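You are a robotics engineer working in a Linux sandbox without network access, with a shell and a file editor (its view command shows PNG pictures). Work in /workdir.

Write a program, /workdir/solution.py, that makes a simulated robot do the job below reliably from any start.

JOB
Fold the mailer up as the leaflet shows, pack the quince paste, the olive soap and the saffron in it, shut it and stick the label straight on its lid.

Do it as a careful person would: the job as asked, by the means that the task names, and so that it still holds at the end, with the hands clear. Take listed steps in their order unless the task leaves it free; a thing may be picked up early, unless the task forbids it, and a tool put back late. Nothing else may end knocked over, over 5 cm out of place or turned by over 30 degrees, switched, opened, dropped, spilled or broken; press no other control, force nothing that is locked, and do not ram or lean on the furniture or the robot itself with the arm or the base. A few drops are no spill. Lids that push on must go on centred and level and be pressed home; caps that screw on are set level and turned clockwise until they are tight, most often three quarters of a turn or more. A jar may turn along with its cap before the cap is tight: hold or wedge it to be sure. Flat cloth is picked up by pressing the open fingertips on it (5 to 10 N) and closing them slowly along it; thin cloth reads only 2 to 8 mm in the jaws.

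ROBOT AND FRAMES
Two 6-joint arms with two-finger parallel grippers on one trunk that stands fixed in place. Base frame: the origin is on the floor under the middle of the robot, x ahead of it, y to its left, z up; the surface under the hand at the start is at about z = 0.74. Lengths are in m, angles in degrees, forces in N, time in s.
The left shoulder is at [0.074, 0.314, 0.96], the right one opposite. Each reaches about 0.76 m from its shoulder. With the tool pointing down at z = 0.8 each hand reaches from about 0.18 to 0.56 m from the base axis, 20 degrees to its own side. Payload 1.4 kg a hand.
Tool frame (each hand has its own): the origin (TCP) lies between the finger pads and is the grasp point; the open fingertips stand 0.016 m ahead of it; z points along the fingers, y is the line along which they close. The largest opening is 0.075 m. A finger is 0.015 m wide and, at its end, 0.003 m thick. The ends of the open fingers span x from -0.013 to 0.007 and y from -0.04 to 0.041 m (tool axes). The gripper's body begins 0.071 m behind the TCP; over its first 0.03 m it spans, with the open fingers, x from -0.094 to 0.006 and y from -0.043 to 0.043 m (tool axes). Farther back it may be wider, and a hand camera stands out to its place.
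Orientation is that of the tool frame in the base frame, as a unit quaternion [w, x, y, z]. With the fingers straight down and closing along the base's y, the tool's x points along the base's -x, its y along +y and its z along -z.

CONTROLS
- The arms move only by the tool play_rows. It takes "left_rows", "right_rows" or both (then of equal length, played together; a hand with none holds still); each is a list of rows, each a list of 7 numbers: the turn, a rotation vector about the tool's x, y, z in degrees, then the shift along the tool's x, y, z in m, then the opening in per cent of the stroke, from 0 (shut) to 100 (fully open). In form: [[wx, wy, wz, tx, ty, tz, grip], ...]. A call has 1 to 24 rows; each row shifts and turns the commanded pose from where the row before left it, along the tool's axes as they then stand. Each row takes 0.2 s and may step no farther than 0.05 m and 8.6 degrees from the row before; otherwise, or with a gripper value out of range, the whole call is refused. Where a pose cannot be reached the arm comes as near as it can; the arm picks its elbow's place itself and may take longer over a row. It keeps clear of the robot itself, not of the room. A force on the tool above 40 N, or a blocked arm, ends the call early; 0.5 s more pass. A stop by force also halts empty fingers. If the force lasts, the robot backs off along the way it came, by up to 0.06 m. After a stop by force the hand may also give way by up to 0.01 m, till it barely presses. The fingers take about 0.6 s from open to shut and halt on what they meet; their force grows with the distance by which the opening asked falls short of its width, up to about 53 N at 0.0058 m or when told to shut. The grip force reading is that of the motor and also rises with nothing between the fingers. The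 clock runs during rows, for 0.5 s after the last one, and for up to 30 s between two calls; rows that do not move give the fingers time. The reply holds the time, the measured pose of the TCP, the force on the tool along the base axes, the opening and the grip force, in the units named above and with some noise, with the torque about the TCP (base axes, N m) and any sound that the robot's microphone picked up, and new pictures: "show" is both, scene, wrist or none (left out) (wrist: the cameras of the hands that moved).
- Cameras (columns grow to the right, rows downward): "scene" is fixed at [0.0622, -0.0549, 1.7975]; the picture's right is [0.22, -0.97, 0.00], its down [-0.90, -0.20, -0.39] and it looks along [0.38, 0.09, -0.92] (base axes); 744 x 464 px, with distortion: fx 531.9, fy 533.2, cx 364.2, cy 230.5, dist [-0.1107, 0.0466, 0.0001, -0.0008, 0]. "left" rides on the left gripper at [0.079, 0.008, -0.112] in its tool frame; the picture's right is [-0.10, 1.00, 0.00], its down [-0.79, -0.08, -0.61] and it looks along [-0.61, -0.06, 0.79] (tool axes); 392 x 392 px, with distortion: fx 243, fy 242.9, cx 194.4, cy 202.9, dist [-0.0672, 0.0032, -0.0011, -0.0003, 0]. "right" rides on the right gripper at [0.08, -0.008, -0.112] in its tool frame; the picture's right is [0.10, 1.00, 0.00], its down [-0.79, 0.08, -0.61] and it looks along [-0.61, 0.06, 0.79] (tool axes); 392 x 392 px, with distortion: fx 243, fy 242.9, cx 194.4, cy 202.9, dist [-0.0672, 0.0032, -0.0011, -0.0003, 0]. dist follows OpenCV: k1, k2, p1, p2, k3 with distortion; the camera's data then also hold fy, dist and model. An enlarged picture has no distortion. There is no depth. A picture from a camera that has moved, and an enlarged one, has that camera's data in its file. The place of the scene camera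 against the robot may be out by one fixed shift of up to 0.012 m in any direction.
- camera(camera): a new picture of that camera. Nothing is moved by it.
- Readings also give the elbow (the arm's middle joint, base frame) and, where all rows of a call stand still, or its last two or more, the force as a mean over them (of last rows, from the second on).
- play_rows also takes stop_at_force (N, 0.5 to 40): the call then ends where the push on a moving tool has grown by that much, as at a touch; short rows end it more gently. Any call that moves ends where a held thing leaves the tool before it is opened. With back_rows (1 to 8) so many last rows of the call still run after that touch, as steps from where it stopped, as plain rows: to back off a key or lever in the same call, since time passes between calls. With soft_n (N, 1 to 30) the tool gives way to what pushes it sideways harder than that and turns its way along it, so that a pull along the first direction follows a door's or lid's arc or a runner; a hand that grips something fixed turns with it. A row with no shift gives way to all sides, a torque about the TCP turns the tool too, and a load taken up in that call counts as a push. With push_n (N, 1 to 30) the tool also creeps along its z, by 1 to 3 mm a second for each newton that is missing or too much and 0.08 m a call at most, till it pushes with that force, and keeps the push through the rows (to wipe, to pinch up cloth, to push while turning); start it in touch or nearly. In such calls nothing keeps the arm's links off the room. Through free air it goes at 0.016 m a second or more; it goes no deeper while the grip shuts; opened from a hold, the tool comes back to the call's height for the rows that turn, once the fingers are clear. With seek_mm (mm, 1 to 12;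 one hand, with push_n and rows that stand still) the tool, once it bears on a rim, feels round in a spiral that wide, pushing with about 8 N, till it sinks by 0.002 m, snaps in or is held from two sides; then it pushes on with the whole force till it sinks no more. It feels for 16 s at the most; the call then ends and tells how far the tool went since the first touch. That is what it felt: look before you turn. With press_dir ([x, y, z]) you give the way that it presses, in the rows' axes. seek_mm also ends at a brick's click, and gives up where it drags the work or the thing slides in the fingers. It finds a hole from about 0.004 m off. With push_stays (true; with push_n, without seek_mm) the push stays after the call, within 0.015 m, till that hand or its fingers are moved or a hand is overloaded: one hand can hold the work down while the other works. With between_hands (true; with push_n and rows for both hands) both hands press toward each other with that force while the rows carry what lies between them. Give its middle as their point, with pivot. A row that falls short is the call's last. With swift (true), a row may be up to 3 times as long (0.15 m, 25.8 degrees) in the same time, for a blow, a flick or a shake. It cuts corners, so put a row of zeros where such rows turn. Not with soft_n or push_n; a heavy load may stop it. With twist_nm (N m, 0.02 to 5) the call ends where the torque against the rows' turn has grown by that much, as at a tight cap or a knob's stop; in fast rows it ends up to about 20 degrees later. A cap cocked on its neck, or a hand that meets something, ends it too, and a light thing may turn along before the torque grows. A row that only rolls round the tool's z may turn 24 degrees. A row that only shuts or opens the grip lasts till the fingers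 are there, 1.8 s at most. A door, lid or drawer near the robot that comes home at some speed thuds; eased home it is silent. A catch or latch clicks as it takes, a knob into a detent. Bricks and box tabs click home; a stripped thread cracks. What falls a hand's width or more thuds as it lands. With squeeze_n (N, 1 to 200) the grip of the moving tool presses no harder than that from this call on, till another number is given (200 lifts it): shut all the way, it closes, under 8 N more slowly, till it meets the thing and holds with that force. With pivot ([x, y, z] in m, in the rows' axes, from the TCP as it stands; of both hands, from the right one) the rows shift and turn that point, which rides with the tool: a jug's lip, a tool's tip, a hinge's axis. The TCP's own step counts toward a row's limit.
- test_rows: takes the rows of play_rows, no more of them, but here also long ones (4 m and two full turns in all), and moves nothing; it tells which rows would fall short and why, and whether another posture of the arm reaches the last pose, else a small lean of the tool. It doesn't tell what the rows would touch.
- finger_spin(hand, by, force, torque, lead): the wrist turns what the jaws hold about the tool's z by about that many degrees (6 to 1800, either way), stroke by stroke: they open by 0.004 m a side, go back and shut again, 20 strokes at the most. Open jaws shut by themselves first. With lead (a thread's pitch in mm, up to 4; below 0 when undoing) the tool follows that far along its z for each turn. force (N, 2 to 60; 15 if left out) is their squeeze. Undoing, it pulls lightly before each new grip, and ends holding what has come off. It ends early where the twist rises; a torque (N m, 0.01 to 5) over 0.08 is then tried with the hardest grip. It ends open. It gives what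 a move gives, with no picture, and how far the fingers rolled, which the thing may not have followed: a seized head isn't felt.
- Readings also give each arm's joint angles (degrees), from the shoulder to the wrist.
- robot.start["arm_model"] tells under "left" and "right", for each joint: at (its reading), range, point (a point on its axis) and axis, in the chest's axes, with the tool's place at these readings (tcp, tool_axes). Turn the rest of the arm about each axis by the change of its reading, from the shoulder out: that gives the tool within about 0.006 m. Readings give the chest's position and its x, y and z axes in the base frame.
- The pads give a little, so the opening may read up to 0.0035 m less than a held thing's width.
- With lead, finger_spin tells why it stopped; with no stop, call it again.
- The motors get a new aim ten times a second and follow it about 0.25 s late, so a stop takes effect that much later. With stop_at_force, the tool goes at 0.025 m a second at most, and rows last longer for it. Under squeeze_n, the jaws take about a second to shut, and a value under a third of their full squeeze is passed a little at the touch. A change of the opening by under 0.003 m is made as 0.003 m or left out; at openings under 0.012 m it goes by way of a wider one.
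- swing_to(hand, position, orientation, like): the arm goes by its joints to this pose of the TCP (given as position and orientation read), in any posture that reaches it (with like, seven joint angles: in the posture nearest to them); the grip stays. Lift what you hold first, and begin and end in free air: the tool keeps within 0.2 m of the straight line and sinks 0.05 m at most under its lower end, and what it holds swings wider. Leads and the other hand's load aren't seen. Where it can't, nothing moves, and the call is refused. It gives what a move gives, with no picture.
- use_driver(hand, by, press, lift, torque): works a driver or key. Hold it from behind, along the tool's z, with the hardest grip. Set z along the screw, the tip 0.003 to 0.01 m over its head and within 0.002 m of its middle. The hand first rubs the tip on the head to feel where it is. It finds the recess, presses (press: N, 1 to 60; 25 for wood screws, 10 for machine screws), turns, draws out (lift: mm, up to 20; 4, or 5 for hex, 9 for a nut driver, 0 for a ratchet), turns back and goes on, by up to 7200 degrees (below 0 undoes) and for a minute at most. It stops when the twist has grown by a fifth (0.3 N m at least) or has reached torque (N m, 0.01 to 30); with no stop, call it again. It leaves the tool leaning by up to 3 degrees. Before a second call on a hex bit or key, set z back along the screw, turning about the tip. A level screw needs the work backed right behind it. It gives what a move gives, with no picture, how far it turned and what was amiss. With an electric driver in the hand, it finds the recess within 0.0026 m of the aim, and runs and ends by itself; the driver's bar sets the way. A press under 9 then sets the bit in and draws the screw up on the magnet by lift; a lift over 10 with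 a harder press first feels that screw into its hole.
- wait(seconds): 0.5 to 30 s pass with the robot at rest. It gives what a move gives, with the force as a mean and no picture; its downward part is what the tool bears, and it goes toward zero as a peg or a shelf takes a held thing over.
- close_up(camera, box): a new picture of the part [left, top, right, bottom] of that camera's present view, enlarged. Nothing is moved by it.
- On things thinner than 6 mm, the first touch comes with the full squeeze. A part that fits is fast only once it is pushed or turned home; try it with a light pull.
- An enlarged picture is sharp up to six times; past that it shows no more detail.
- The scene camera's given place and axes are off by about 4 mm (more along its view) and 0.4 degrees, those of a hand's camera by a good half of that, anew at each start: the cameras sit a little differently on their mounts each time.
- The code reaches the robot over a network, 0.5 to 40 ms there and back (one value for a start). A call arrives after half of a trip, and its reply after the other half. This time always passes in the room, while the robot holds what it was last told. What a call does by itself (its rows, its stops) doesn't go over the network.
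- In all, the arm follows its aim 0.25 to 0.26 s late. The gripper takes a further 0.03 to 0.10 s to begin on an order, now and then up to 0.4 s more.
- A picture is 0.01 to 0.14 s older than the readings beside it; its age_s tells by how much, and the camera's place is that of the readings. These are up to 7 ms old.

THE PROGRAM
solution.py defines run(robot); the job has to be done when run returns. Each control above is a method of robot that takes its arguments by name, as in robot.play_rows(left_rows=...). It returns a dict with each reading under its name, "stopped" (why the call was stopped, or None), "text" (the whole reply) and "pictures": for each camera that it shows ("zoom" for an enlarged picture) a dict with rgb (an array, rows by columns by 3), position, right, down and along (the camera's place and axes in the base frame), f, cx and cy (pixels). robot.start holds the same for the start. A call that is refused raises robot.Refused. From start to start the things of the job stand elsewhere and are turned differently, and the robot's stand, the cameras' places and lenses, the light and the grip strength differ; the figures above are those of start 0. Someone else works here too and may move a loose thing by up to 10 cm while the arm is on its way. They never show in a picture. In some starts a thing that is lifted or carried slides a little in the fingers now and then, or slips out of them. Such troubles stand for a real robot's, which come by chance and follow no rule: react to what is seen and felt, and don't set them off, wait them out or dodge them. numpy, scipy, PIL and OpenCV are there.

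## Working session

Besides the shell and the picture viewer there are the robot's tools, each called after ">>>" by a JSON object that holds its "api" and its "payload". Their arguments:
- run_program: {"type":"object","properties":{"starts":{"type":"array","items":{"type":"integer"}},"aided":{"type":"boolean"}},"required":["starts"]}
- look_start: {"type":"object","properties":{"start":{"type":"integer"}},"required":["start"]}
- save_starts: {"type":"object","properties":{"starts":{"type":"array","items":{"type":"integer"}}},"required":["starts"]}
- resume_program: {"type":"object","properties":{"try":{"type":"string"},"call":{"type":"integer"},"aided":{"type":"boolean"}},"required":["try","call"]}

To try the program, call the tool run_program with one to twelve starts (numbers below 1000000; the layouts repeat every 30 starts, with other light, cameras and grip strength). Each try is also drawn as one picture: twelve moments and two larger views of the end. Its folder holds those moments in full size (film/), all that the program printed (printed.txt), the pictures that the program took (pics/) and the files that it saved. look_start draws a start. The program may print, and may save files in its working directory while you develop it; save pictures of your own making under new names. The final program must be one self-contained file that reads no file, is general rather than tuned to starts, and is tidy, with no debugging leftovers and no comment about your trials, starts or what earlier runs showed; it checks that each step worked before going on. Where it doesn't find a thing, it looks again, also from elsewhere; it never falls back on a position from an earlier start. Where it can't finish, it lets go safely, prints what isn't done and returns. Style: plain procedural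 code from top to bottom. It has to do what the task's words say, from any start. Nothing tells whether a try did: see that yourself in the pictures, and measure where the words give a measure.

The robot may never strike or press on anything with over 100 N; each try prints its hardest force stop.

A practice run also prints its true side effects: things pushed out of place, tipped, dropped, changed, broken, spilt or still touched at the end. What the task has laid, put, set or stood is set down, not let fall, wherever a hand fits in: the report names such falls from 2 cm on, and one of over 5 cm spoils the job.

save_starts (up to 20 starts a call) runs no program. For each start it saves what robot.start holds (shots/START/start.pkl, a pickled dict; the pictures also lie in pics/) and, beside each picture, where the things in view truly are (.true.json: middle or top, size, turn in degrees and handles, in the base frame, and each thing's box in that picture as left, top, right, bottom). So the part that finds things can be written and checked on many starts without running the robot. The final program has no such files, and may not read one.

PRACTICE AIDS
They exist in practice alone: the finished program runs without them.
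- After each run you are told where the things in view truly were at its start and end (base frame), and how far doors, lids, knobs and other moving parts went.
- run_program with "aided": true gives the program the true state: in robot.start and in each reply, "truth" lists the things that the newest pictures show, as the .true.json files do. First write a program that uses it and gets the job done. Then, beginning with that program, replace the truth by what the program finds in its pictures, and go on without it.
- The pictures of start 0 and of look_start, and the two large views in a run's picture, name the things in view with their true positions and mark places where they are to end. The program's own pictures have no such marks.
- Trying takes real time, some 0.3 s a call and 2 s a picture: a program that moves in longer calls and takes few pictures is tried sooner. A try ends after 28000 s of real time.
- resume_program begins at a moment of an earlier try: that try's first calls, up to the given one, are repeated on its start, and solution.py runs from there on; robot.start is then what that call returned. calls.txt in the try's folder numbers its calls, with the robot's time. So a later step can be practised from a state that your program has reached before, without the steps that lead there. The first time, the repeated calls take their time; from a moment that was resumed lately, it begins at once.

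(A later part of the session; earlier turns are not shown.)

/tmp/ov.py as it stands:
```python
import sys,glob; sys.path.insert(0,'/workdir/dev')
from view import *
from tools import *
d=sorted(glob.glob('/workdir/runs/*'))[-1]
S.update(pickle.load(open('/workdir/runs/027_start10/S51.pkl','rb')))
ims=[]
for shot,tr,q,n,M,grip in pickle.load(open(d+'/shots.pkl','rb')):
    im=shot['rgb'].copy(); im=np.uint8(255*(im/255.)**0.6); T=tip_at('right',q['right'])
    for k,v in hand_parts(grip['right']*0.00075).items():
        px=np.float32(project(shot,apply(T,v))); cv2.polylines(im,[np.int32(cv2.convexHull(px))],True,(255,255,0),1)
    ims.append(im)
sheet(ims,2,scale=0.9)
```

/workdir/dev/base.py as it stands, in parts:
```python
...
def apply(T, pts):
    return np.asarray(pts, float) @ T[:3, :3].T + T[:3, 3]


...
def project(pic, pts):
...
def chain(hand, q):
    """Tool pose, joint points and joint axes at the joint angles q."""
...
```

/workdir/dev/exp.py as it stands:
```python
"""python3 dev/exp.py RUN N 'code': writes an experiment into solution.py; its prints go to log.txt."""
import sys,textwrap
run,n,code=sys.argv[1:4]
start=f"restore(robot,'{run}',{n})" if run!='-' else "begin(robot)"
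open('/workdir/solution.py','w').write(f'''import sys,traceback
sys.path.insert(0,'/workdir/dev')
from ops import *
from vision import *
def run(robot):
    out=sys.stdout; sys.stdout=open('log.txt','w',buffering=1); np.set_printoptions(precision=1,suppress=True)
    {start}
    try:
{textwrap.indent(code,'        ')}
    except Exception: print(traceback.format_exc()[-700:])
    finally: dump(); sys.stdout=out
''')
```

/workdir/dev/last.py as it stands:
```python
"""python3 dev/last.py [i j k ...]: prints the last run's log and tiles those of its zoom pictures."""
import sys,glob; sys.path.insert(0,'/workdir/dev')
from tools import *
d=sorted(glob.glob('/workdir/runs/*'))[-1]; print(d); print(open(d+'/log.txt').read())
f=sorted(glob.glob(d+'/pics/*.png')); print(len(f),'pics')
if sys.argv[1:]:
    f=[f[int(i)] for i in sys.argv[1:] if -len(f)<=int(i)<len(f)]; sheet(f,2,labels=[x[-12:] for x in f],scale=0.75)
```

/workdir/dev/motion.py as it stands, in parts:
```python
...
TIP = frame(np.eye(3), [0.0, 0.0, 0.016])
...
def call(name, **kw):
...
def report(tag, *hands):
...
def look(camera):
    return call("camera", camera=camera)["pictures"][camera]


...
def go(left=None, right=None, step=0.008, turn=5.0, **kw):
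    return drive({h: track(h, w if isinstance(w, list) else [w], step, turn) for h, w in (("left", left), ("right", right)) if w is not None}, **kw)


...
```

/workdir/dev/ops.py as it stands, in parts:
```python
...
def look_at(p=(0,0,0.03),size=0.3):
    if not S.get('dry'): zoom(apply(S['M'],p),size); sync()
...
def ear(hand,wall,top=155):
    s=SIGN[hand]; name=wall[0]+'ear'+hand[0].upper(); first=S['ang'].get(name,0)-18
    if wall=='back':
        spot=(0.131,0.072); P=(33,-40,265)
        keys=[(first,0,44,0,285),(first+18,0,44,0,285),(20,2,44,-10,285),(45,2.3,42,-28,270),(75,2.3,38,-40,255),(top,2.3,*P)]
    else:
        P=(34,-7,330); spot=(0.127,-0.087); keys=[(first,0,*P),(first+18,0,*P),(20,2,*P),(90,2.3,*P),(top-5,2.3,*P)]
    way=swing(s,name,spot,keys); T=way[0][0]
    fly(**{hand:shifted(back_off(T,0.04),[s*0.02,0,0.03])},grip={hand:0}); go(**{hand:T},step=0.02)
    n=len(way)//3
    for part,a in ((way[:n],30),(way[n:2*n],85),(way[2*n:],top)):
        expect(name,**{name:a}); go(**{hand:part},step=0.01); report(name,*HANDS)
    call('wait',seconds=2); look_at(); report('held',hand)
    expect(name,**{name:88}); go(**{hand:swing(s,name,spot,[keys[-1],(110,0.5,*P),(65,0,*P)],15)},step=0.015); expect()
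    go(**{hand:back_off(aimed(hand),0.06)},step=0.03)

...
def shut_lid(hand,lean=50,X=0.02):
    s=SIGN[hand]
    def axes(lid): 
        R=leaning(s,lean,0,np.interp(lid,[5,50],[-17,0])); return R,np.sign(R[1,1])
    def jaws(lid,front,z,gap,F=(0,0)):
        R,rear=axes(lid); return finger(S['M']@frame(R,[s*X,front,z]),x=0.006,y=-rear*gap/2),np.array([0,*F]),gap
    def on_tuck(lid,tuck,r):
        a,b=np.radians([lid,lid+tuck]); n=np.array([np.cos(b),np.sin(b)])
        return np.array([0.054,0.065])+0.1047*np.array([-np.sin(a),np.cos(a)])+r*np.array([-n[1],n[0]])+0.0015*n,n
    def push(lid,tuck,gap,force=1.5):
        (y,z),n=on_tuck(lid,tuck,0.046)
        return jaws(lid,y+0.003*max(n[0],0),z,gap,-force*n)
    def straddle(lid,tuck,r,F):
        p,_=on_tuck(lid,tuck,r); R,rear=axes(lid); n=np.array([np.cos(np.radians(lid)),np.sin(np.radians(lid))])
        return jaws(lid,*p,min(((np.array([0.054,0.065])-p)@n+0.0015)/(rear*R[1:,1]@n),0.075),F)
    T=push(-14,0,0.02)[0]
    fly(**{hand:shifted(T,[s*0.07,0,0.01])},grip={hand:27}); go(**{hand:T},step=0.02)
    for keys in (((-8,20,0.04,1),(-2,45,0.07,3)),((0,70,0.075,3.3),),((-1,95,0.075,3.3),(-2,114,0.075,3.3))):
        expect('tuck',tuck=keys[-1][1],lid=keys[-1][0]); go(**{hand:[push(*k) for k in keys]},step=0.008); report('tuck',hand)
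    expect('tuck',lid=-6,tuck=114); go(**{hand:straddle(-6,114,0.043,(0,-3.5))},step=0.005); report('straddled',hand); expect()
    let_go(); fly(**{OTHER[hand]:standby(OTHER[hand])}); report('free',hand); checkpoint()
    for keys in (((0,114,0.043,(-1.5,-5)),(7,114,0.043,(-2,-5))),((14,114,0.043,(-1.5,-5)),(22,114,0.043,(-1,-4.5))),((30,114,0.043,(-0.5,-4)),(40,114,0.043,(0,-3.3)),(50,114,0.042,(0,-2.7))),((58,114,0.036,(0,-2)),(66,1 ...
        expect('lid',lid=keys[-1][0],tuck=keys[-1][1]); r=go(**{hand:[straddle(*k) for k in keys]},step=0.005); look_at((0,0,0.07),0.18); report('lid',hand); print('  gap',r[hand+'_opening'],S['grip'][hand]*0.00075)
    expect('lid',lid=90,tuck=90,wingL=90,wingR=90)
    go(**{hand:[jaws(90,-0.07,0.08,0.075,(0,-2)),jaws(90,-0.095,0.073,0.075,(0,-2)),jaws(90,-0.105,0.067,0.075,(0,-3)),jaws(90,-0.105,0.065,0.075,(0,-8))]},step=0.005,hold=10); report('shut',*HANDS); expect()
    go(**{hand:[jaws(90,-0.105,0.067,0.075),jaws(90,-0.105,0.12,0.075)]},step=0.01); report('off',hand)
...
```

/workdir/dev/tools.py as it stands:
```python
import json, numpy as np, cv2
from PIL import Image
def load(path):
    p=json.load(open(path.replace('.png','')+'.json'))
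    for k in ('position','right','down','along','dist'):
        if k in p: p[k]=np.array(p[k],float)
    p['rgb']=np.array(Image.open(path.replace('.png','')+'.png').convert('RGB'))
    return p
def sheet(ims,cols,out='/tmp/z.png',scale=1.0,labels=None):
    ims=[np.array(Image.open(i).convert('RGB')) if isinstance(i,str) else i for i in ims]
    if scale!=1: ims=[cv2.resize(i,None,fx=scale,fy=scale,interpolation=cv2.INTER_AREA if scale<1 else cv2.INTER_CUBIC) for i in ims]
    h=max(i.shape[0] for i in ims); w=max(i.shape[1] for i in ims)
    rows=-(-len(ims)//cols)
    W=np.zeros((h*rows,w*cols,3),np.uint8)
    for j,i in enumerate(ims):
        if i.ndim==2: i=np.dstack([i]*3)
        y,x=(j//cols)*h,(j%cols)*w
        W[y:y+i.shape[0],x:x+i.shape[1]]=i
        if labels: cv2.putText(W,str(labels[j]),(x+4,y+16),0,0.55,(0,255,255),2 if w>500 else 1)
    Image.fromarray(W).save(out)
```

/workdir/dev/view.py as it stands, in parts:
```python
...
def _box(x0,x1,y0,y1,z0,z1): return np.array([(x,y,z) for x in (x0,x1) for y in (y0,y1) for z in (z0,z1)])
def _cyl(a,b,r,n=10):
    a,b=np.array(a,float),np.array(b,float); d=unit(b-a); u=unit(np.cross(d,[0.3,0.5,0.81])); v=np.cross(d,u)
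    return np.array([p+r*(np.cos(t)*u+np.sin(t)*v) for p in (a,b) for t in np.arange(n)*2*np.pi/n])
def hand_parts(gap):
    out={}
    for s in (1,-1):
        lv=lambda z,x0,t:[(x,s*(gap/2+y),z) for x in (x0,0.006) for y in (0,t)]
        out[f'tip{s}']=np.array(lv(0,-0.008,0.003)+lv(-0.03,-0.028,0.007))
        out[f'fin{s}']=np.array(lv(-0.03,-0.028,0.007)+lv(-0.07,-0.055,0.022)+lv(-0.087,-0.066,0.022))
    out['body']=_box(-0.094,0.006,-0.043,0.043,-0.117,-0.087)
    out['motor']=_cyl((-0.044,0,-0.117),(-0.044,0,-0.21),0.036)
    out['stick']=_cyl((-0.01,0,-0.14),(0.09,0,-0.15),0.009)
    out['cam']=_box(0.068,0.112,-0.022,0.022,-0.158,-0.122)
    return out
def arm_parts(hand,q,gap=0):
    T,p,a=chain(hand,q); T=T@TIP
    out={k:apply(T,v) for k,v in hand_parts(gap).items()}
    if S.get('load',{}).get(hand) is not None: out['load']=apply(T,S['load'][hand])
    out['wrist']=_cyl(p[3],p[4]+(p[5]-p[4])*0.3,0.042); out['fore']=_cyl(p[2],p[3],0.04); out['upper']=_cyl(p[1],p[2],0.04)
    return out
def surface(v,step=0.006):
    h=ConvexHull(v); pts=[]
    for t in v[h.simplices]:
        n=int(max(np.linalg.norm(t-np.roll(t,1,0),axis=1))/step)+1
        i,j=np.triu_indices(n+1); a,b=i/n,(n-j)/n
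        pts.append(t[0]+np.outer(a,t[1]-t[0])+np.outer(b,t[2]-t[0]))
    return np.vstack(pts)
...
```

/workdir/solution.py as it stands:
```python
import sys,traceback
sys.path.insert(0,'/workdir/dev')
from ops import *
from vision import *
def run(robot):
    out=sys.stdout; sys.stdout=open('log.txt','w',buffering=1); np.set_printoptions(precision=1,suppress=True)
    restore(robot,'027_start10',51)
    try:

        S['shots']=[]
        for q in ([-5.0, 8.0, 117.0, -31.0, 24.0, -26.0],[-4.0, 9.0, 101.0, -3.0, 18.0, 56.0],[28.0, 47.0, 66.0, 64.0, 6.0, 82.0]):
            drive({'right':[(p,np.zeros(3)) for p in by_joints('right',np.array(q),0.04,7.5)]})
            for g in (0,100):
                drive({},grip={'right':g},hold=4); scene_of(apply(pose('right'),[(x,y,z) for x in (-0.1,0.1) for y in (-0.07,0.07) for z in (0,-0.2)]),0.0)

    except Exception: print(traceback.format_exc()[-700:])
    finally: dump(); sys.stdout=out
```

>>> {"api": "resume_program", "payload": {"try": "027_start10", "call": 51, "aided": false}}

```text
start 10: the program ran to its end; ended at 133 s after 15 calls; force stops 0; side effects: none; picture: runs/062_start10/film.png
truly, at the start (base frame, m): mailer middle [0.517, 0.128, 0.741], turned 13.0 degrees; quince paste middle [0.433, 0.536, 0.749], turned 103.0 degrees; mailer inside top [0.516, 0.132, 0.743], turned 13.0 degrees; olive soap middle [0.586, 0.528, 0.749], turned -175.0 degrees; saffron middle [0.407, -0.254, 0.748], turned -112.0 degrees; label middle [0.505, -0.18, 0.815], turned -90.0 degrees; mailer left inner wall middle [0.325, 0.085, 0.741], turned to 0.0 degrees (shut 90.0, open 0.0); mailer left wall top middle [0.359, 0.092, 0.741], turned to 0.0 degrees (shut 90.0, open 0.0); mailer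 left lid wing middle [0.376, 0.272, 0.741], turned to 0.0 degrees (shut 90.0, open 0.0); mailer left front ear middle [0.425, 0.02, 0.741], turned to -0.0 degrees (shut 90.0, open 0.0); mailer left back ear middle [0.387, 0.186, 0.741], turned to 0.0 degrees (shut 90.0, open 0.0); mailer left outer wall middle [0.394, 0.1, 0.741], turned to -0.0 degrees (shut 90.0, open 0.0); mailer lid middle [0.479, 0.295, 0.741], turned to -0.0 degrees (shut 90.0, open 0.0); mailer tuck flap middle [0.462, 0.374, 0.741], turned to -0.0 degrees (shut 90.0, open 0.0); mailer back wall middle [0.498, 0.212, 0.741], turned to -0.0 degrees (shut 90.0, open 0.0); mailer front wall middle [0.536, 0.044, 0.741], turned to 0.0 degrees (shut 90.0, open 0.0)
truly, at the end (base frame, m): mailer middle [0.402, 0.032, 0.742], turned 7.0 degrees; quince paste middle [0.433, 0.536, 0.749], turned 103.0 degrees; olive soap middle [0.586, 0.528, 0.749], turned -175.0 degrees; label middle [0.505, -0.18, 0.815], turned -90.0 degrees; mailer back wall middle [0.391, 0.118, 0.742], turned to -0.0 degrees (shut 90.0, open 0.0); mailer left back ear middle [0.278, 0.103, 0.742], turned to 0.0 degrees (shut 90.0, open 0.0); mailer left outer wall middle [0.277, 0.017, 0.742], turned to 0.0 degrees (shut 90.0, open 0.0); mailer front wall middle [0.412, -0.054, 0.742], turned to -0.0 degrees (shut 90.0, open 0.0); mailer lid middle [0.381, 0.202, 0.741], turned to 0.0 degrees (shut 90.0, open 0.0); mailer right back ear middle [0.504, 0.13, 0.742], turned to 0.0 degrees (shut 90.0, open 0.0); mailer right outer wall middle [0.527, 0.047, 0.742], turned to 0.0 degrees (shut 90.0, open 0.0); mailer left wall top middle [0.241, 0.012, 0.742], turned to -0.0 degrees (shut 90.0, open 0.0); mailer left front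 ear middle [0.299, -0.066, 0.742], turned to 0.0 degrees (shut 90.0, open 0.0); mailer left lid wing middle [0.276, 0.189, 0.742], turned to 0.0 degrees (shut 90.0, open 0.0); mailer right front ear middle [0.525, -0.039, 0.742], turned to 0.0 degrees (shut 90.0, open 0.0); mailer right lid wing middle [0.486, 0.215, 0.742], turned to 0.0 degrees (shut 90.0, open 0.0)
truly, parts that move: mailer left inner wall turns from 90 (shut) to 0 (open) degrees: 0 at the start, 0 to 0 on the way, 0 at the end; mailer left wall top turns from 90 (shut) to 0 (open) degrees: 0 at the start, 0 to 0 on the way, -0 at the end; mailer left lid wing turns from 90 (shut) to 0 (open) degrees: 0 at the start, 0 to 0 on the way, 0 at the end; mailer left front ear turns from 90 (shut) to 0 (open) degrees: -0 at the start, -0 to -0 on the way, 0 at the end; mailer left back ear turns from 90 (shut) to 0 (open) degrees: 0 at the start, 0 to 0 on the way, 0 at the end; mailer left outer wall turns from 90 (shut) to 0 (open) degrees: -0 at the start, -0 to -0 on the way, 0 at the end; mailer lid turns from 90 (shut) to 0 (open) degrees: -0 at the start, -0 to -0 on the way, 0 at the end; mailer tuck flap turns from 90 (shut) to 0 (open) degrees: -0 at the start, -0 to -0 on the way, 0 at the end
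```

```bash
cd /workdir; python3 dev/last.py; python3 /tmp/ov.py
```

```text
/workdir/runs/062_start10

7 pics
```

View /tmp/z.png

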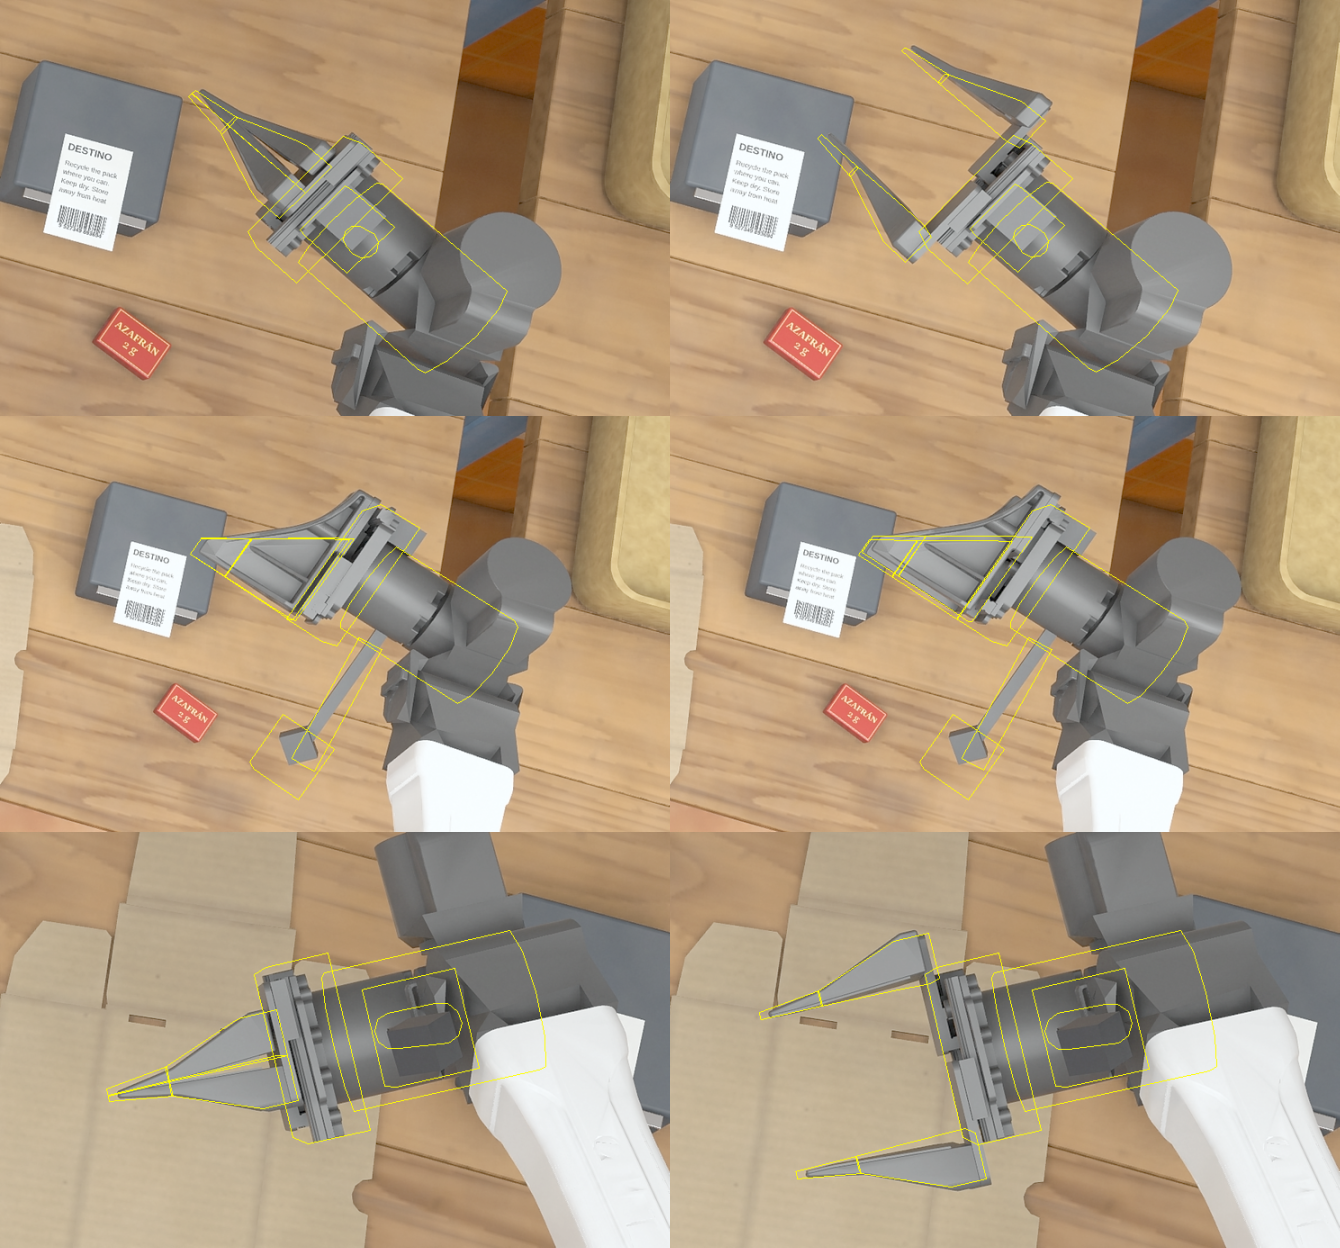

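```bash
cd /workdir; python3 - <<'E'
import sys; sys.path.insert(0,'dev')
from view import *
np.set_printoptions(precision=1,suppress=True,linewidth=200)
S.update(pickle.load(open('/workdir/runs/056_start10/S325.pkl','rb')))
print(S['arm']['left']['range'].tolist())
for r,ns in (('057',(328,330)),('058',(327,328,329,330)),('059',(328,329,330)),('060',(326,327,328,329,330))):
    for e in pickle.load(open(f'runs/{r}_start10/log.pkl','rb')):
        if e['n'] in ns: print(r,e['n'],e['q']['left'],e['q']['left']-e['aim']['left'],'R',e['q']['right']-e['aim']['right'],e['gap']['left'])
E
```

```text
[[-148.0, 173.0], [-88.0, 118.0], [2.0, 175.0], [-88.0, 88.0], [2.0, 178.0], [-118.0, 118.0]]
057 328 [ 17.4  25.2  93.6  26.6  46.2 -53. ] [-0.7 -0.9 -1.7 -4.5 -0.2 -0. ] R [ 0.1 -0.4  0.6 -0.4  0.1 -0.2] 0.0746
058 327 [ 16.2  31.8  74.7  48.1  45.2 -55.5] [ 0.1  0.4 -0.2  0.2 -0.3 -0.1] R [ 0.1 -0.4  0.6 -0.4  0.1 -0.2] 0.02
058 328 [ 19.   21.3  92.   37.6  47.4 -52.1] [ 0.   0.3 -0.3 -1.   0.5 -0.2] R [ 0.1 -0.4  0.6 -0.4  0.1 -0.2] 0.045
058 329 [ 19.5  20.2  97.   33.   47.7 -51.4] [ 0.   0.  -0.6 -0.7  0.6 -0.1] R [-0.  -0.3  0.6 -0.3  0.1 -0.3] 0.0645
058 330 [ 19.1  23.   99.9  26.6  46.2 -51.4] [ 0.1 -0.5 -0.7 -1.  -0.7  0.4] R [-0.  -0.3  0.6 -0.4  0.2 -0.3] 0.0749
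059 328 [ 15.9  27.   86.7  40.5  45.6 -30.1] [ 0.3  0.2 -0.3 -0.4  0.2  0.6] R [ 0.1 -0.4  0.6 -0.4  0.1 -0.2] 0.0697
059 329 [ 16.7  24.7  94.8  34.7  45.7 -29. ] [ 0.3  0.1  0.1 -0.   0.   0.7] R [ 0.1 -0.4  0.6 -0.4  0.1 -0.2] 0.0725
059 330 [ 16.1  26.6  98.   30.   44.7 -29. ] [-0.1 -0.7 -0.5  1.7 -0.9  0.8] R [ 0.1 -0.4  0.6 -0.4  0.1 -0.2] 0.0728
060 326 [ 11.1  36.4  68.8  51.5  44.6 -32.9] [ 0.3  0.6 -0.8  0.6 -0.   0.1] R [-0.3 -0.3  0.3  0.9 -0.1 -0.1] 0.02
060 327 [ 12.1  25.3  87.7  38.5  46.1 -31. ] [-0.  -0.5 -0.7 -2.4  1.   0.3] R [-0.3 -0.3  0.3  0.9  0.  -0.1] 0.0697
060 328 [ 12.1  22.9  94.   30.   46.4 -30.2] [-0.7 -0.7 -2.1 -4.9  1.   0.2] R [-0.3 -0.3  0.4  0.9  0.  -0.1] 0.0733
060 329 [ 11.5  24.9  97.3  21.7  46.  -30.2] [-1.2 -1.5 -2.7 -6.6  0.6  0.3] R [-0.3 -0.3  0.4  0.9  0.  -0.2] 0.0736
060 330 [ 12.1  24.5  98.3  23.1  46.6 -29.4] [-1.4 -0.5 -1.6 -5.9  0.9  0. ] R [-0.3 -0.4  0.4  0.9  0.  -0.5] 0.0437
```

View /workdir/runs/060_start10/film.png

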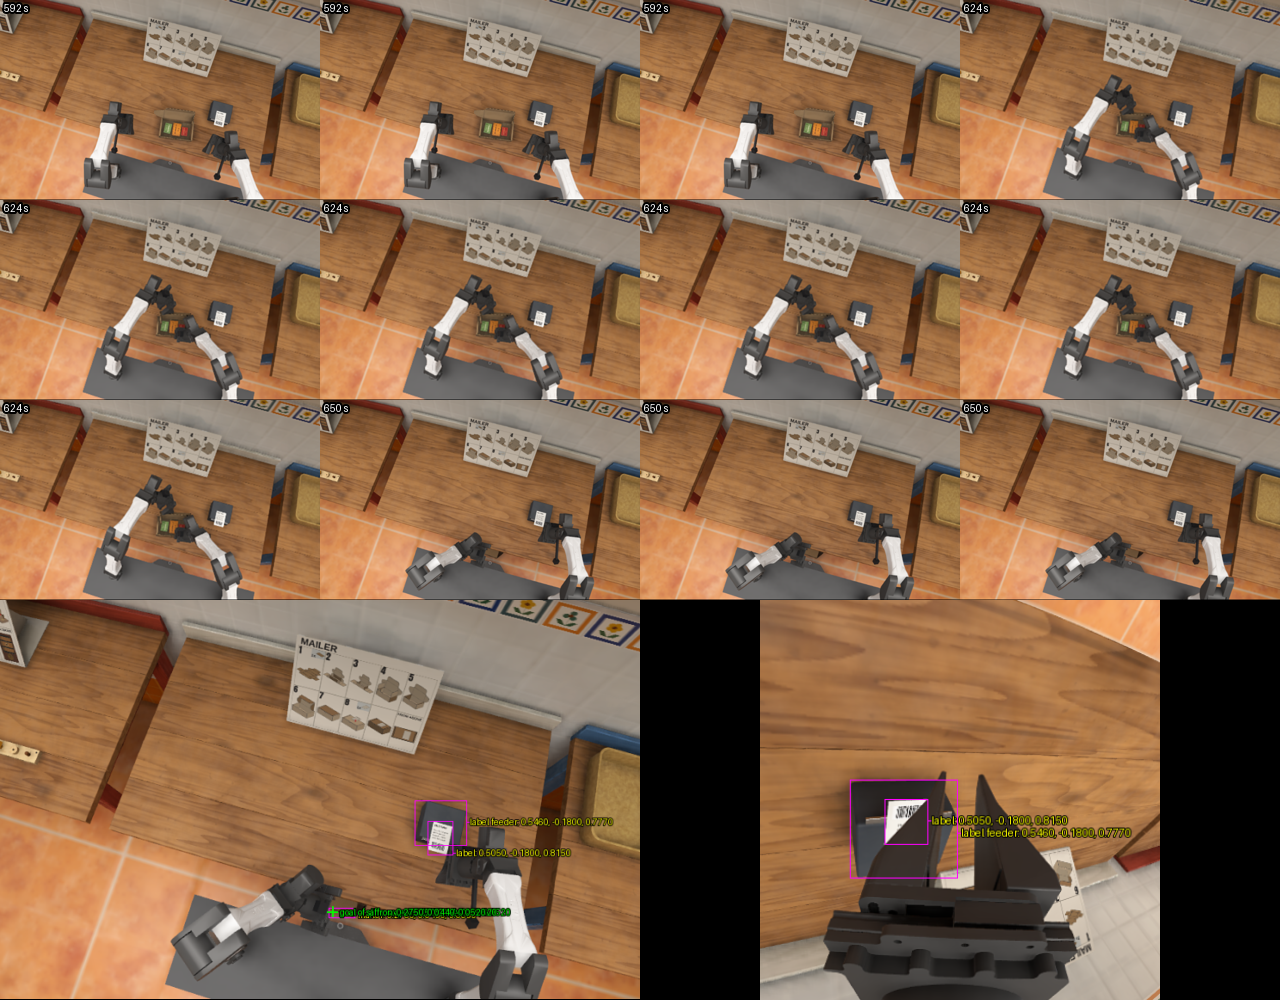

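```bash
cd /workdir; python3 - <<'E'
s=open('/workdir/dev/ops.py').read()
s=s.replace("go(**{hand:[push(*k) for k in keys]},step=0.008); report('tuck',hand)\n","r=go(**{hand:[push(*k) for k in keys]},step=0.008); report('tuck',hand)\n        if S.get('peek'): look('left'); look('right'); look_at((0,0.05,0.2),0.15); print(r['left_ft_force'],r['left_ft_torque'],r['right_ft_force'],r['right_ft_torque']); call('wait',seconds=2); report('waited',hand)\n        if S.get('peek') and keys[-1][1]==70: return\n")
s=s.replace("go(**{hand:T},step=0.02)\n    for keys in (((-8,20","go(**{hand:T},step=0.02); report('behind',hand)\n    for keys in (((-8,20")
open('/workdir/dev/ops.py','w').write(s)
E
python3 dev/exp.py 060_start10 324 "
S['peek']=1; shut_lid('left',50)"
```

```text
(no output)
```

>>> {"api": "resume_program", "payload": {"try": "060_start10", "call": 324, "aided": true}}

```text
start 10: the program ran to its end; ended at 630 s after 12 calls; force stops 0; side effects: parcel front is still touched; parcel flap is still touched; picture: runs/063_start10/film.png
truly, at the start (base frame, m): mailer middle [0.517, 0.128, 0.741], turned 13.0 degrees; quince paste middle [0.433, 0.536, 0.749], turned 103.0 degrees; mailer inside top [0.516, 0.132, 0.743], turned 13.0 degrees; olive soap middle [0.586, 0.528, 0.749], turned -175.0 degrees; saffron middle [0.407, -0.254, 0.748], turned -112.0 degrees; label middle [0.505, -0.18, 0.815], turned -90.0 degrees; mailer left inner wall middle [0.325, 0.085, 0.741], turned to 0.0 degrees (shut 90.0, open 0.0); mailer left wall top middle [0.359, 0.092, 0.741], turned to 0.0 degrees (shut 90.0, open 0.0); mailer left lid wing middle [0.376, 0.272, 0.741], turned to 0.0 degrees (shut 90.0, open 0.0); mailer left front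 ear middle [0.425, 0.02, 0.741], turned to -0.0 degrees (shut 90.0, open 0.0); mailer left back ear middle [0.387, 0.186, 0.741], turned to 0.0 degrees (shut 90.0, open 0.0); mailer left outer wall middle [0.394, 0.1, 0.741], turned to -0.0 degrees (shut 90.0, open 0.0); mailer lid middle [0.479, 0.295, 0.741], turned to -0.0 degrees (shut 90.0, open 0.0); mailer tuck flap middle [0.462, 0.374, 0.741], turned to -0.0 degrees (shut 90.0, open 0.0); mailer back wall middle [0.498, 0.212, 0.741], turned to -0.0 degrees (shut 90.0, open 0.0); mailer front wall middle [0.536, 0.044, 0.741], turned to 0.0 degrees (shut 90.0, open 0.0)
truly, at the end (base frame, m): mailer middle [0.393, 0.066, 0.741], turned -79.0 degrees; quince paste middle [0.399, 0.063, 0.752], turned 10.0 degrees; mailer inside top [0.397, 0.067, 0.743], turned -79.0 degrees; olive soap middle [0.389, 0.115, 0.752], turned -175.0 degrees; saffron middle [0.402, 0.016, 0.751], turned 10.0 degrees; label middle [0.505, -0.18, 0.815], turned -90.0 degrees; mailer tuck flap middle [0.439, 0.076, 0.938], turned to 26.9 degrees (shut 90.0, open 0.0); mailer front wall middle [0.34, 0.056, 0.774], turned to 89.8 degrees (shut 90.0, open 0.0); mailer right inner wall middle [0.41, -0.018, 0.776], turned to 99.8 degrees (shut 90.0, open 0.0); mailer right wall top middle [0.411, -0.022, 0.807], turned to 79.5 degrees (shut 90.0, open 0.0); mailer right outer wall middle [0.412, -0.025, 0.774], turned to 89.7 degrees (shut 90.0, open 0.0); mailer lid middle [0.448, 0.077, 0.859], turned to -4.0 degrees (shut 90.0, open 0.0); mailer left lid wing middle [0.41, 0.149, 0.86], turned to 99.5 degrees (shut 90.0, open 0.0); mailer right lid wing middle [0.44, -0.004, 0.86], turned to 99.7 degrees (shut 90.0, open 0.0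); mailer back wall middle [0.446, 0.077, 0.774], turned to 90.9 degrees (shut 90.0, open 0.0); mailer left inner wall middle [0.376, 0.151, 0.776], turned to 98.2 degrees (shut 90.0, open 0.0)
truly, parts that move: mailer left inner wall turns from 90 (shut) to 0 (open) degrees: 0 at the start, 0 to 98.2 on the way, 98.2 at the end; mailer left wall top turns from 90 (shut) to 0 (open) degrees: 0 at the start, 0 to 81.1 on the way, 81.1 at the end; mailer left lid wing turns from 90 (shut) to 0 (open) degrees: 0 at the start, 0 to 172 on the way, 99.5 at the end; mailer left front ear turns from 90 (shut) to 0 (open) degrees: -0 at the start, -0 to -0 on the way, -0 at the end; mailer left back ear turns from 90 (shut) to 0 (open) degrees: 0 at the start, 0 to 0 on the way, 0 at the end; mailer left outer wall turns from 90 (shut) to 0 (open) degrees: -0 at the start, -0 to 89.6 on the way, 89.6 at the end; mailer lid turns from 90 (shut) to 0 (open) degrees: -0 at the start, -16.3 to -0 on the way, -4 at the end; mailer tuck flap turns from 90 (shut) to 0 (open) degrees: -0 at the start, -0 to 26.9 on the way, 26.9 at the end
```

```bash
cd /workdir; python3 dev/last.py | sed -E 's/(fear|bear|inner|outer|top)[LR]:[0-9]* ?//g' | cut -c1-260; python3 - <<'E'
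import sys,glob; sys.path.insert(0,'dev')
from tools import *
f=sorted(glob.glob(sorted(glob.glob('runs/*'))[-1]+'/pics/*.png'))[-6:]; print(f)
im=[np.array(Image.open(x).convert('RGB')) for x in f]
im=[np.uint8(255*(cv2.resize(i,None,fx=450/i.shape[0],fy=450/i.shape[0])[:,-450-(i.shape[1]>400)*150:][:,:450]/255.)**0.7) for i in im]
sheet(im,3)
E
```

```text
/workdir/runs/063_start10
326 behind |l p[-17, 106, 210] e[3, -1, -1] F[-3, -8, -2] |M [394, 66, 741] -79 t0 back:90 front:90 lid:-13 tuck:17 wingL:100 wingR:100
327 tuck |l p[-23, 77, 206] e[3, 13, 9] F[1, 9, 4] |M [393, 66, 741] -79 t0 back:91 front:90 lid:-4 tuck:26 wingL:100 wingR:100
[8.6, 0.4, 4.1] [-0.08, 0.1, 0.02] [0.3, -1.2, 8.2] [0.03, 0.21, -0.03]
331 waited |l p[-23, 77, 206] e[3, 13, 9] F[0, 8, 4] |M [393, 66, 741] -79 t0 back:91 front:90 lid:-4 tuck:26 wingL:100 wingR:100
332 tuck |l p[-22, 80, 202] e[5, 31, 23] F[0, 9, 7] |M [393, 66, 741] -79 t0 back:91 front:90 lid:-4 tuck:27 wingL:100 wingR:100
[9.1, 2.1, 6.7] [-0.13, 0.22, -0.03] [0.7, -1.1, 6.3] [-0.05, 0.21, -0.04]
336 waited |l p[-23, 80, 201] e[4, 32, 23] F[0, 8, 8] |M [393, 66, 741] -79 t0 back:91 front:90 lid:-4 tuck:27 wingL:100 wingR:100

6 pics
['runs/063_start10/pics/389_left.png', 'runs/063_start10/pics/390_right.png', 'runs/063_start10/pics/391_zoom.png', 'runs/063_start10/pics/394_left.png', 'runs/063_start10/pics/395_right.png', 'runs/063_start10/pics/396_zoom.png']
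```

View /tmp/z.png

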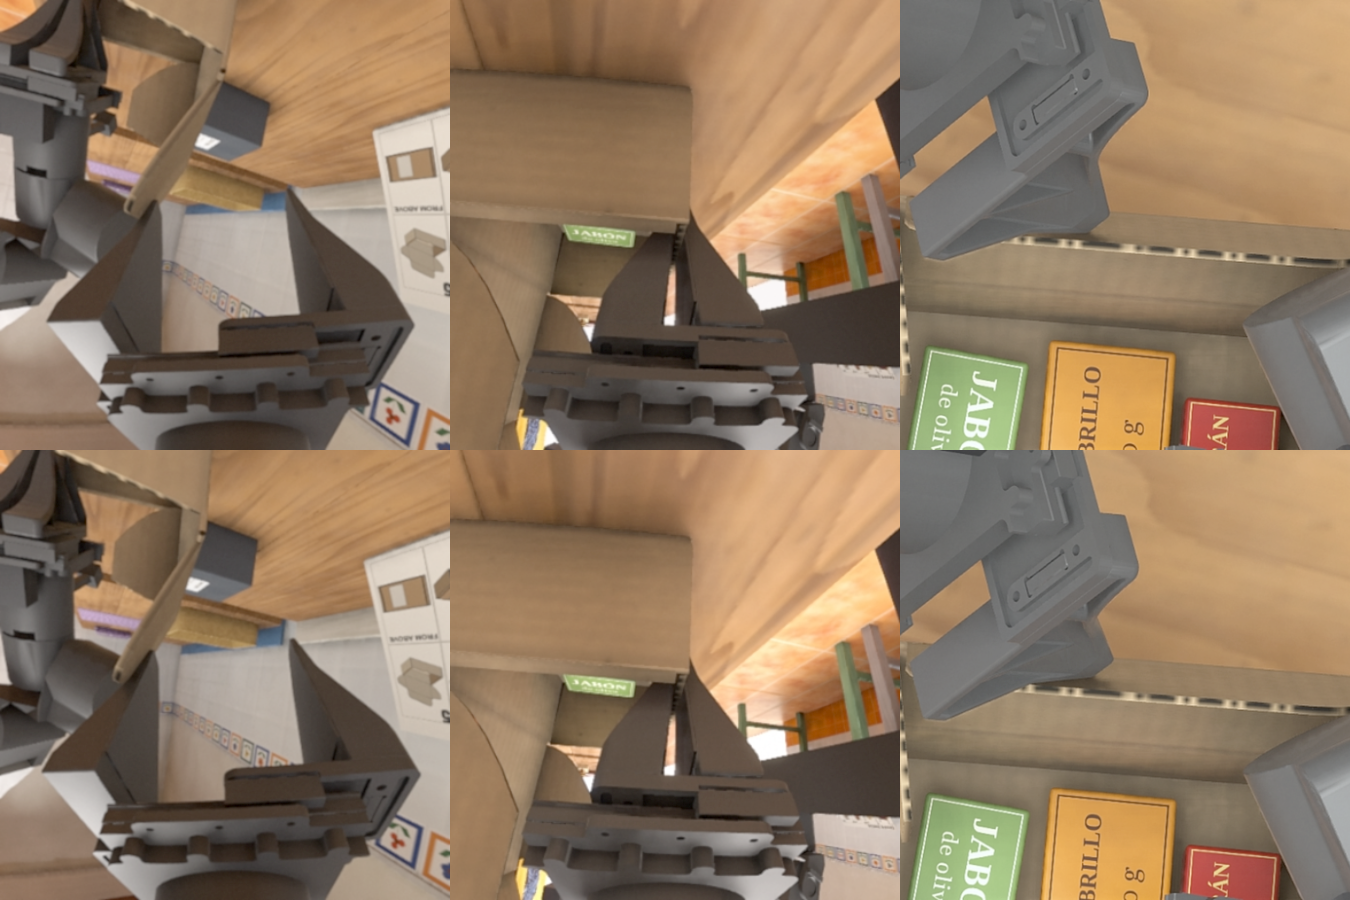

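```bash
cd /workdir; ls runs/063_start10; tail -n 14 runs/063_start10/calls.txt | cut -c1-1500 | sed -n '3,4p;8p' ; python3 - <<'E'
import sys; sys.path.insert(0,'dev')
from view import *
np.set_printoptions(precision=1,suppress=True,linewidth=200)
S.update(pickle.load(open('/workdir/runs/060_start10/S324.pkl','rb')))
for e in pickle.load(open(f'runs/063_start10/log.pkl','rb')):
    q=e['q']['left']; T,p,a=chain('left',q); print(e['n'],q,e['aim']['left'],(p*1000).round().tolist())
    for t in e['truth']:
        if 'tuck' in t['name'] or t['name']=='mailer lid': print('    ',t)
print(S['reply']['text'])
E
```

```text
calls.txt
film
film.png
log.pkl
log.txt
pics
printed.txt
shots.pkl
solution.py
325 620.8 s play_rows
326 622.1 s play_rows
330 624.1 s close_up
325 [  2.5  33.8  69.9  61.8  41.9 -44.9] [  2.2  33.   70.9  61.1  41.7 -44.8] [[60.0, 300.0, 919.0], [80.0, 299.0, 960.0], [227.0, 293.0, 1179.0], [479.0, 282.0, 1180.0], [535.0, 279.0, 1118.0], [502.0, 254.0, 1085.0]]
     {'name': 'mailer tuck flap', 'centre': [0.468, 0.081, 0.937], 'handles': [[0.467, 0.081, 0.958]], 'moves': 'turns', 'axis': [0.19, -0.98, 0.0], 'pivot': [0.47, 0.081, 0.908], 'now': 17.3, 'shut_open': [90.0, 0.0]}
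     {'name': 'mailer lid', 'centre': [0.458, 0.079, 0.858], 'moves': 'turns', 'axis': [0.19, -0.98, 0.0], 'pivot': [0.446, 0.077, 0.806], 'now': -13.4, 'shut_open': [90.0, 0.0]}
326 [ 11.1  36.4  68.8  51.5  44.6 -32.9] [ 10.8  35.8  69.6  50.9  44.6 -33. ] [[60.0, 300.0, 919.0], [80.0, 296.0, 960.0], [233.0, 266.0, 1173.0], [481.0, 217.0, 1166.0], [545.0, 205.0, 1114.0], [514.0, 185.0, 1075.0]]
     {'name': 'mailer tuck flap', 'centre': [0.468, 0.081, 0.937], 'handles': [[0.467, 0.081, 0.958]], 'moves': 'turns', 'axis': [0.19, -0.98, 0.0], 'pivot': [0.47, 0.081, 0.908], 'now': 17.3, 'shut_open': [90.0, 0.0]}
     {'name': 'mailer lid', 'centre': [0.458, 0.079, 0.858], 'moves': 'turns', 'axis': [0.19, -0.98, 0.0], 'pivot': [0.446, 0.077, 0.806], 'now': -13.4, 'shut_open': [90.0, 0.0]}
327 [ 12.1  25.3  87.7  38.5  46.1 -31. ] [ 12.1  25.8  88.5  40.9  45.1 -31.3] [[60.0, 300.0, 919.0], [79.0, 296.0, 960.0], [190.0, 272.0, 1199.0], [433.0, 220.0, 1158.0], [502.0, 205.0, 1112.0], [474.0, 186.0, 1071.0]]
     {'name': 'mailer tuck flap', 'centre': [0.439, 0.076, 0.938], 'handles': [[0.431, 0.074, 0.957]], 'moves': 'turns', 'axis': [0.2, -0.98, 0.0], 'pivot': [0.451, 0.078, 0.911], 'now': 25.9, 'shut_open': [90.0, 0.0]}
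     {'name': 'mailer lid', 'centre': [0.448, 0.077, 0.859], 'moves': 'turns', 'axis': [0.2, -0.98, 0.0], 'pivot': [0.445, 0.077, 0.806], 'now': -3.7, 'shut_open': [90.0, 0.0]}
331 [ 12.1  25.3  87.7  38.5  46.  -31. ] [ 12.1  25.8  88.5  40.9  45.1 -31.3] [[60.0, 300.0, 919.0], [79.0, 296.0, 960.0], [190.0, 272.0, 1199.0], [433.0, 220.0, 1158.0], [502.0, 205.0, 1112.0], [474.0, 186.0, 1071.0]]
     {'name': 'mailer tuck flap', 'centre': [0.439, 0.076, 0.938], 'handles': [[0.431, 0.074, 0.957]], 'moves': 'turns', 'axis': [0.2, -0.98, 0.0], 'pivot': [0.45, 0.078, 0.911], 'now': 25.9, 'shut_open': [90.0, 0.0]}
     {'name': 'mailer lid', 'centre': [0.448, 0.077, 0.859], 'moves': 'turns', 'axis': [0.2, -0.98, 0.0], 'pivot': [0.445, 0.077, 0.806], 'now': -3.7, 'shut_open': [90.0, 0.0]}
332 [ 12.1  22.4  94.5  29.6  46.4 -30.3] [ 12.9  23.4  96.4  34.7  45.4 -30.3] [[60.0, 300.0, 919.0], [79.0, 296.0, 960.0], [178.0, 275.0, 1204.0], [418.0, 223.0, 1147.0], [490.0, 208.0, 1107.0], [467.0, 188.0, 1064.0]]
     {'name': 'mailer tuck flap', 'centre': [0.439, 0.076, 0.938], 'handles': [[0.431, 0.074, 0.957]], 'moves': 'turns', 'axis': [0.2, -0.98, 0.0], 'pivot': [0.451, 0.078, 0.911], 'now': 26.8, 'shut_open': [90.0, 0.0]}
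     {'name': 'mailer lid', 'centre': [0.448, 0.077, 0.859], 'moves': 'turns', 'axis': [0.2, -0.98, 0.0], 'pivot': [0.445, 0.077, 0.806], 'now': -4.0, 'shut_open': [90.0, 0.0]}
336 [ 12.1  22.4  94.5  29.6  46.5 -30.3] [ 12.9  23.4  96.4  34.7  45.4 -30.3] [[60.0, 300.0, 919.0], [79.0, 296.0, 960.0], [178.0, 275.0, 1204.0], [418.0, 223.0, 1147.0], [490.0, 208.0, 1107.0], [467.0, 188.0, 1064.0]]
     {'name': 'mailer tuck flap', 'centre': [0.439, 0.076, 0.938], 'handles': [[0.431, 0.074, 0.957]], 'moves': 'turns', 'axis': [0.2, -0.98, 0.0], 'pivot': [0.451, 0.078, 0.911], 'now': 26.9, 'shut_open': [90.0, 0.0]}
     {'name': 'mailer lid', 'centre': [0.448, 0.077, 0.859], 'moves': 'turns', 'axis': [0.2, -0.98, 0.0], 'pivot': [0.445, 0.077, 0.806], 'now': -4.0, 'shut_open': [90.0, 0.0]}
time_s: 619.7
left_position: [0.4305, 0.2455, 0.9041]
left_orientation: [0.251, 0.55, 0.715, -0.352]
left_ft_force: [-5.7, -1.2, 0.3]
left_ft_torque: [-0.06, 0.01, 0.07]
left_opening: 0.0702
left_grasp_force: 0.0
left_joint angles: [-7.1, 32.5, 0.0, 87.1, 71.6, 39.7, -87.5]
left_elbow: [0.2208, 0.3199, 1.1831]
right_position: [0.3515, -0.0003, 0.7881]
right_orientation: [-0.151, 0.745, -0.617, -0.204]
right_ft_force: [-0.3, -1.7, 3.7]
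right_ft_torque: [0.19, -0.03, -0.03]
right_opening: 0.0021
right_grasp_force: 56.8
right_joint angles: [40.3, 36.2, 0.0, 103.1, 26.6, 63.8, -57.2]
right_elbow: [0.1939, -0.1859, 1.173]
left joints allow a turn about the tool's z of: [30.0, -210.0]
right joints allow a turn about the tool's z of: [180.0, -60.0]
chest position: [-0.0002, -0.0001, 0.9601]
chest axes: [[1.0, 0.0, 0.0001], [0.0, 1.0, 0.0], [-0.0001, 0.0, 1.0]]
```

```bash
cd /workdir; python3 - <<'E'
s=open('dev/view.py').read()
a=s.index("def hand_parts"); b=s.index("def surface")
s=s[:a]+'''def hand_parts(gap):
    out={}
    for s in (1,-1):
        lv=lambda z,x0,t,t0=0:[(x,s*(gap/2+y),z) for x in (x0,0.006) for y in (t0,t)]
        out[f'tip{s}']=np.array(lv(0,-0.008,0.003)+lv(-0.03,-0.028,0.007))
        out[f'fin{s}']=np.array(lv(-0.03,-0.028,0.007)+lv(-0.055,-0.052,0.017,0.002))
        out[f'root{s}']=np.array(lv(-0.055,-0.052,0.017,0.002)+lv(-0.073,-0.092,0.024,0.004)+lv(-0.087,-0.092,0.024,0.004))
    out['body']=_box(-0.094,0.006,-0.043,0.043,-0.108,-0.083)
    out['motor']=_cyl((-0.044,0,-0.108),(-0.044,0,-0.16),0.032)
    out['stick']=_cyl((-0.01,0,-0.14),(0.08,0,-0.14),0.009)
    out['cam']=_box(0.066,0.104,-0.022,0.022,-0.152,-0.116)
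    return out
def arm_parts(hand,q,gap=0):
    T,p,a=chain(hand,q); T=T@TIP
    out={k:apply(T,v) for k,v in hand_parts(gap).items()}
    if S.get('load',{}).get(hand) is not None: out['load']=apply(T,S['load'][hand])
    u=a[4]*np.sign(a[4]@(p[4]-p[3])); z=T[:3,2]; c=apply(T,[-0.044,0,0]); c=c+z*(z@(p[4]-c))
    out['yoke']=np.vstack([_cyl(c-0.04*u,c+0.04*u,0.03),_cyl(c+0.02*z,c+0.045*z,0.032)])
    out['wrist']=np.vstack([_cyl(p[3]-0.036*a[3],p[3]+0.036*a[3],0.032),_cyl(c-0.035*u,c-0.085*u,0.032)])
    out['nose']=_cyl(c+0.0*u,c+0.045*u,0.032)
    out['fore']=_cyl(p[2],p[3],0.04); out['upper']=_cyl(p[1],p[2],0.04)
    return out
'''+s[b:]
open('dev/view.py','w').write(s)
E
cat > /tmp/ov.py <<'E'
import sys,glob; sys.path.insert(0,'/workdir/dev')
from view import *
from tools import *
np.set_printoptions(precision=3,suppress=True)
S.update(pickle.load(open('/workdir/runs/027_start10/S51.pkl','rb')))
ims=[]
for shot,tr,q,n,M,grip in pickle.load(open('/workdir/runs/062_start10/shots.pkl','rb'))[::2]:
    im=shot['rgb'].copy(); im=np.uint8(255*(im/255.)**0.6); sh=S['errors']['right'][6:9]
    T,p,a=chain('right',q['right']); Ti=np.linalg.inv(T@TIP); print(q['right'],apply(Ti,p[3:]).tolist(),a[3:]@Ti[:3,:3].T)
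    for k,v in arm_parts('right',q['right'],grip['right']*0.00075).items():
        px=np.float32(project(shot,v+sh)); cv2.polylines(im,[np.int32(cv2.convexHull(px))],True,(255,255,0),1)
    for j,c in zip((3,4,5),((255,0,0),(0,255,0),(0,128,255))):
        for t in np.arange(-0.1,0.101,0.02): cv2.circle(im,tuple(np.int32(project(shot,p[j]+sh+t*a[j])).tolist()),5 if abs(t)<1e-6 else 2,c,-1)
    ims.append(im)
sheet(ims,2,scale=1)
E
python3 /tmp/ov.py
```

```text
[ -5.085   7.999 117.444 -31.296  24.154 -25.818] [[-0.07339255797267641, 0.060759792795498146, -0.21251324424144208], [-0.07959509961951461, -0.017197854156868364, -0.18231119532469747], [-0.04403650373187695, -1.5709992570944742e-05, -0.14703372120285874]] [[-0.178  0.368  0.912]
 [ 0.9    0.435  0.   ]
 [ 0.     0.     1.   ]]
[ -3.985   9.415 100.552  -1.576  17.759  55.919] [[0.01432734650317491, 0.0394185605172066, -0.20481027457926856], [-0.06615088547131942, 0.03270398399887953, -0.18231141593179542], [-0.04403650373187684, -1.5709992571055764e-05, -0.14703372120285874]] [[ 0.253  0.171  0.952]
 [ 0.56  -0.828  0.   ]
 [ 0.     0.     1.   ]]
[28.015 47.61  65.609 64.515  5.938 82.56 ] [[0.028902619524242, 0.009465384193432458, -0.18990555264838363], [-0.049132114257459336, 0.039146060999778576, -0.1823116242884217], [-0.04403650373187695, -1.5709992570944742e-05, -0.1470337212028587]] [[ 0.103  0.013  0.995]
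 [ 0.129 -0.992  0.   ]
 [ 0.     0.     1.   ]]
```

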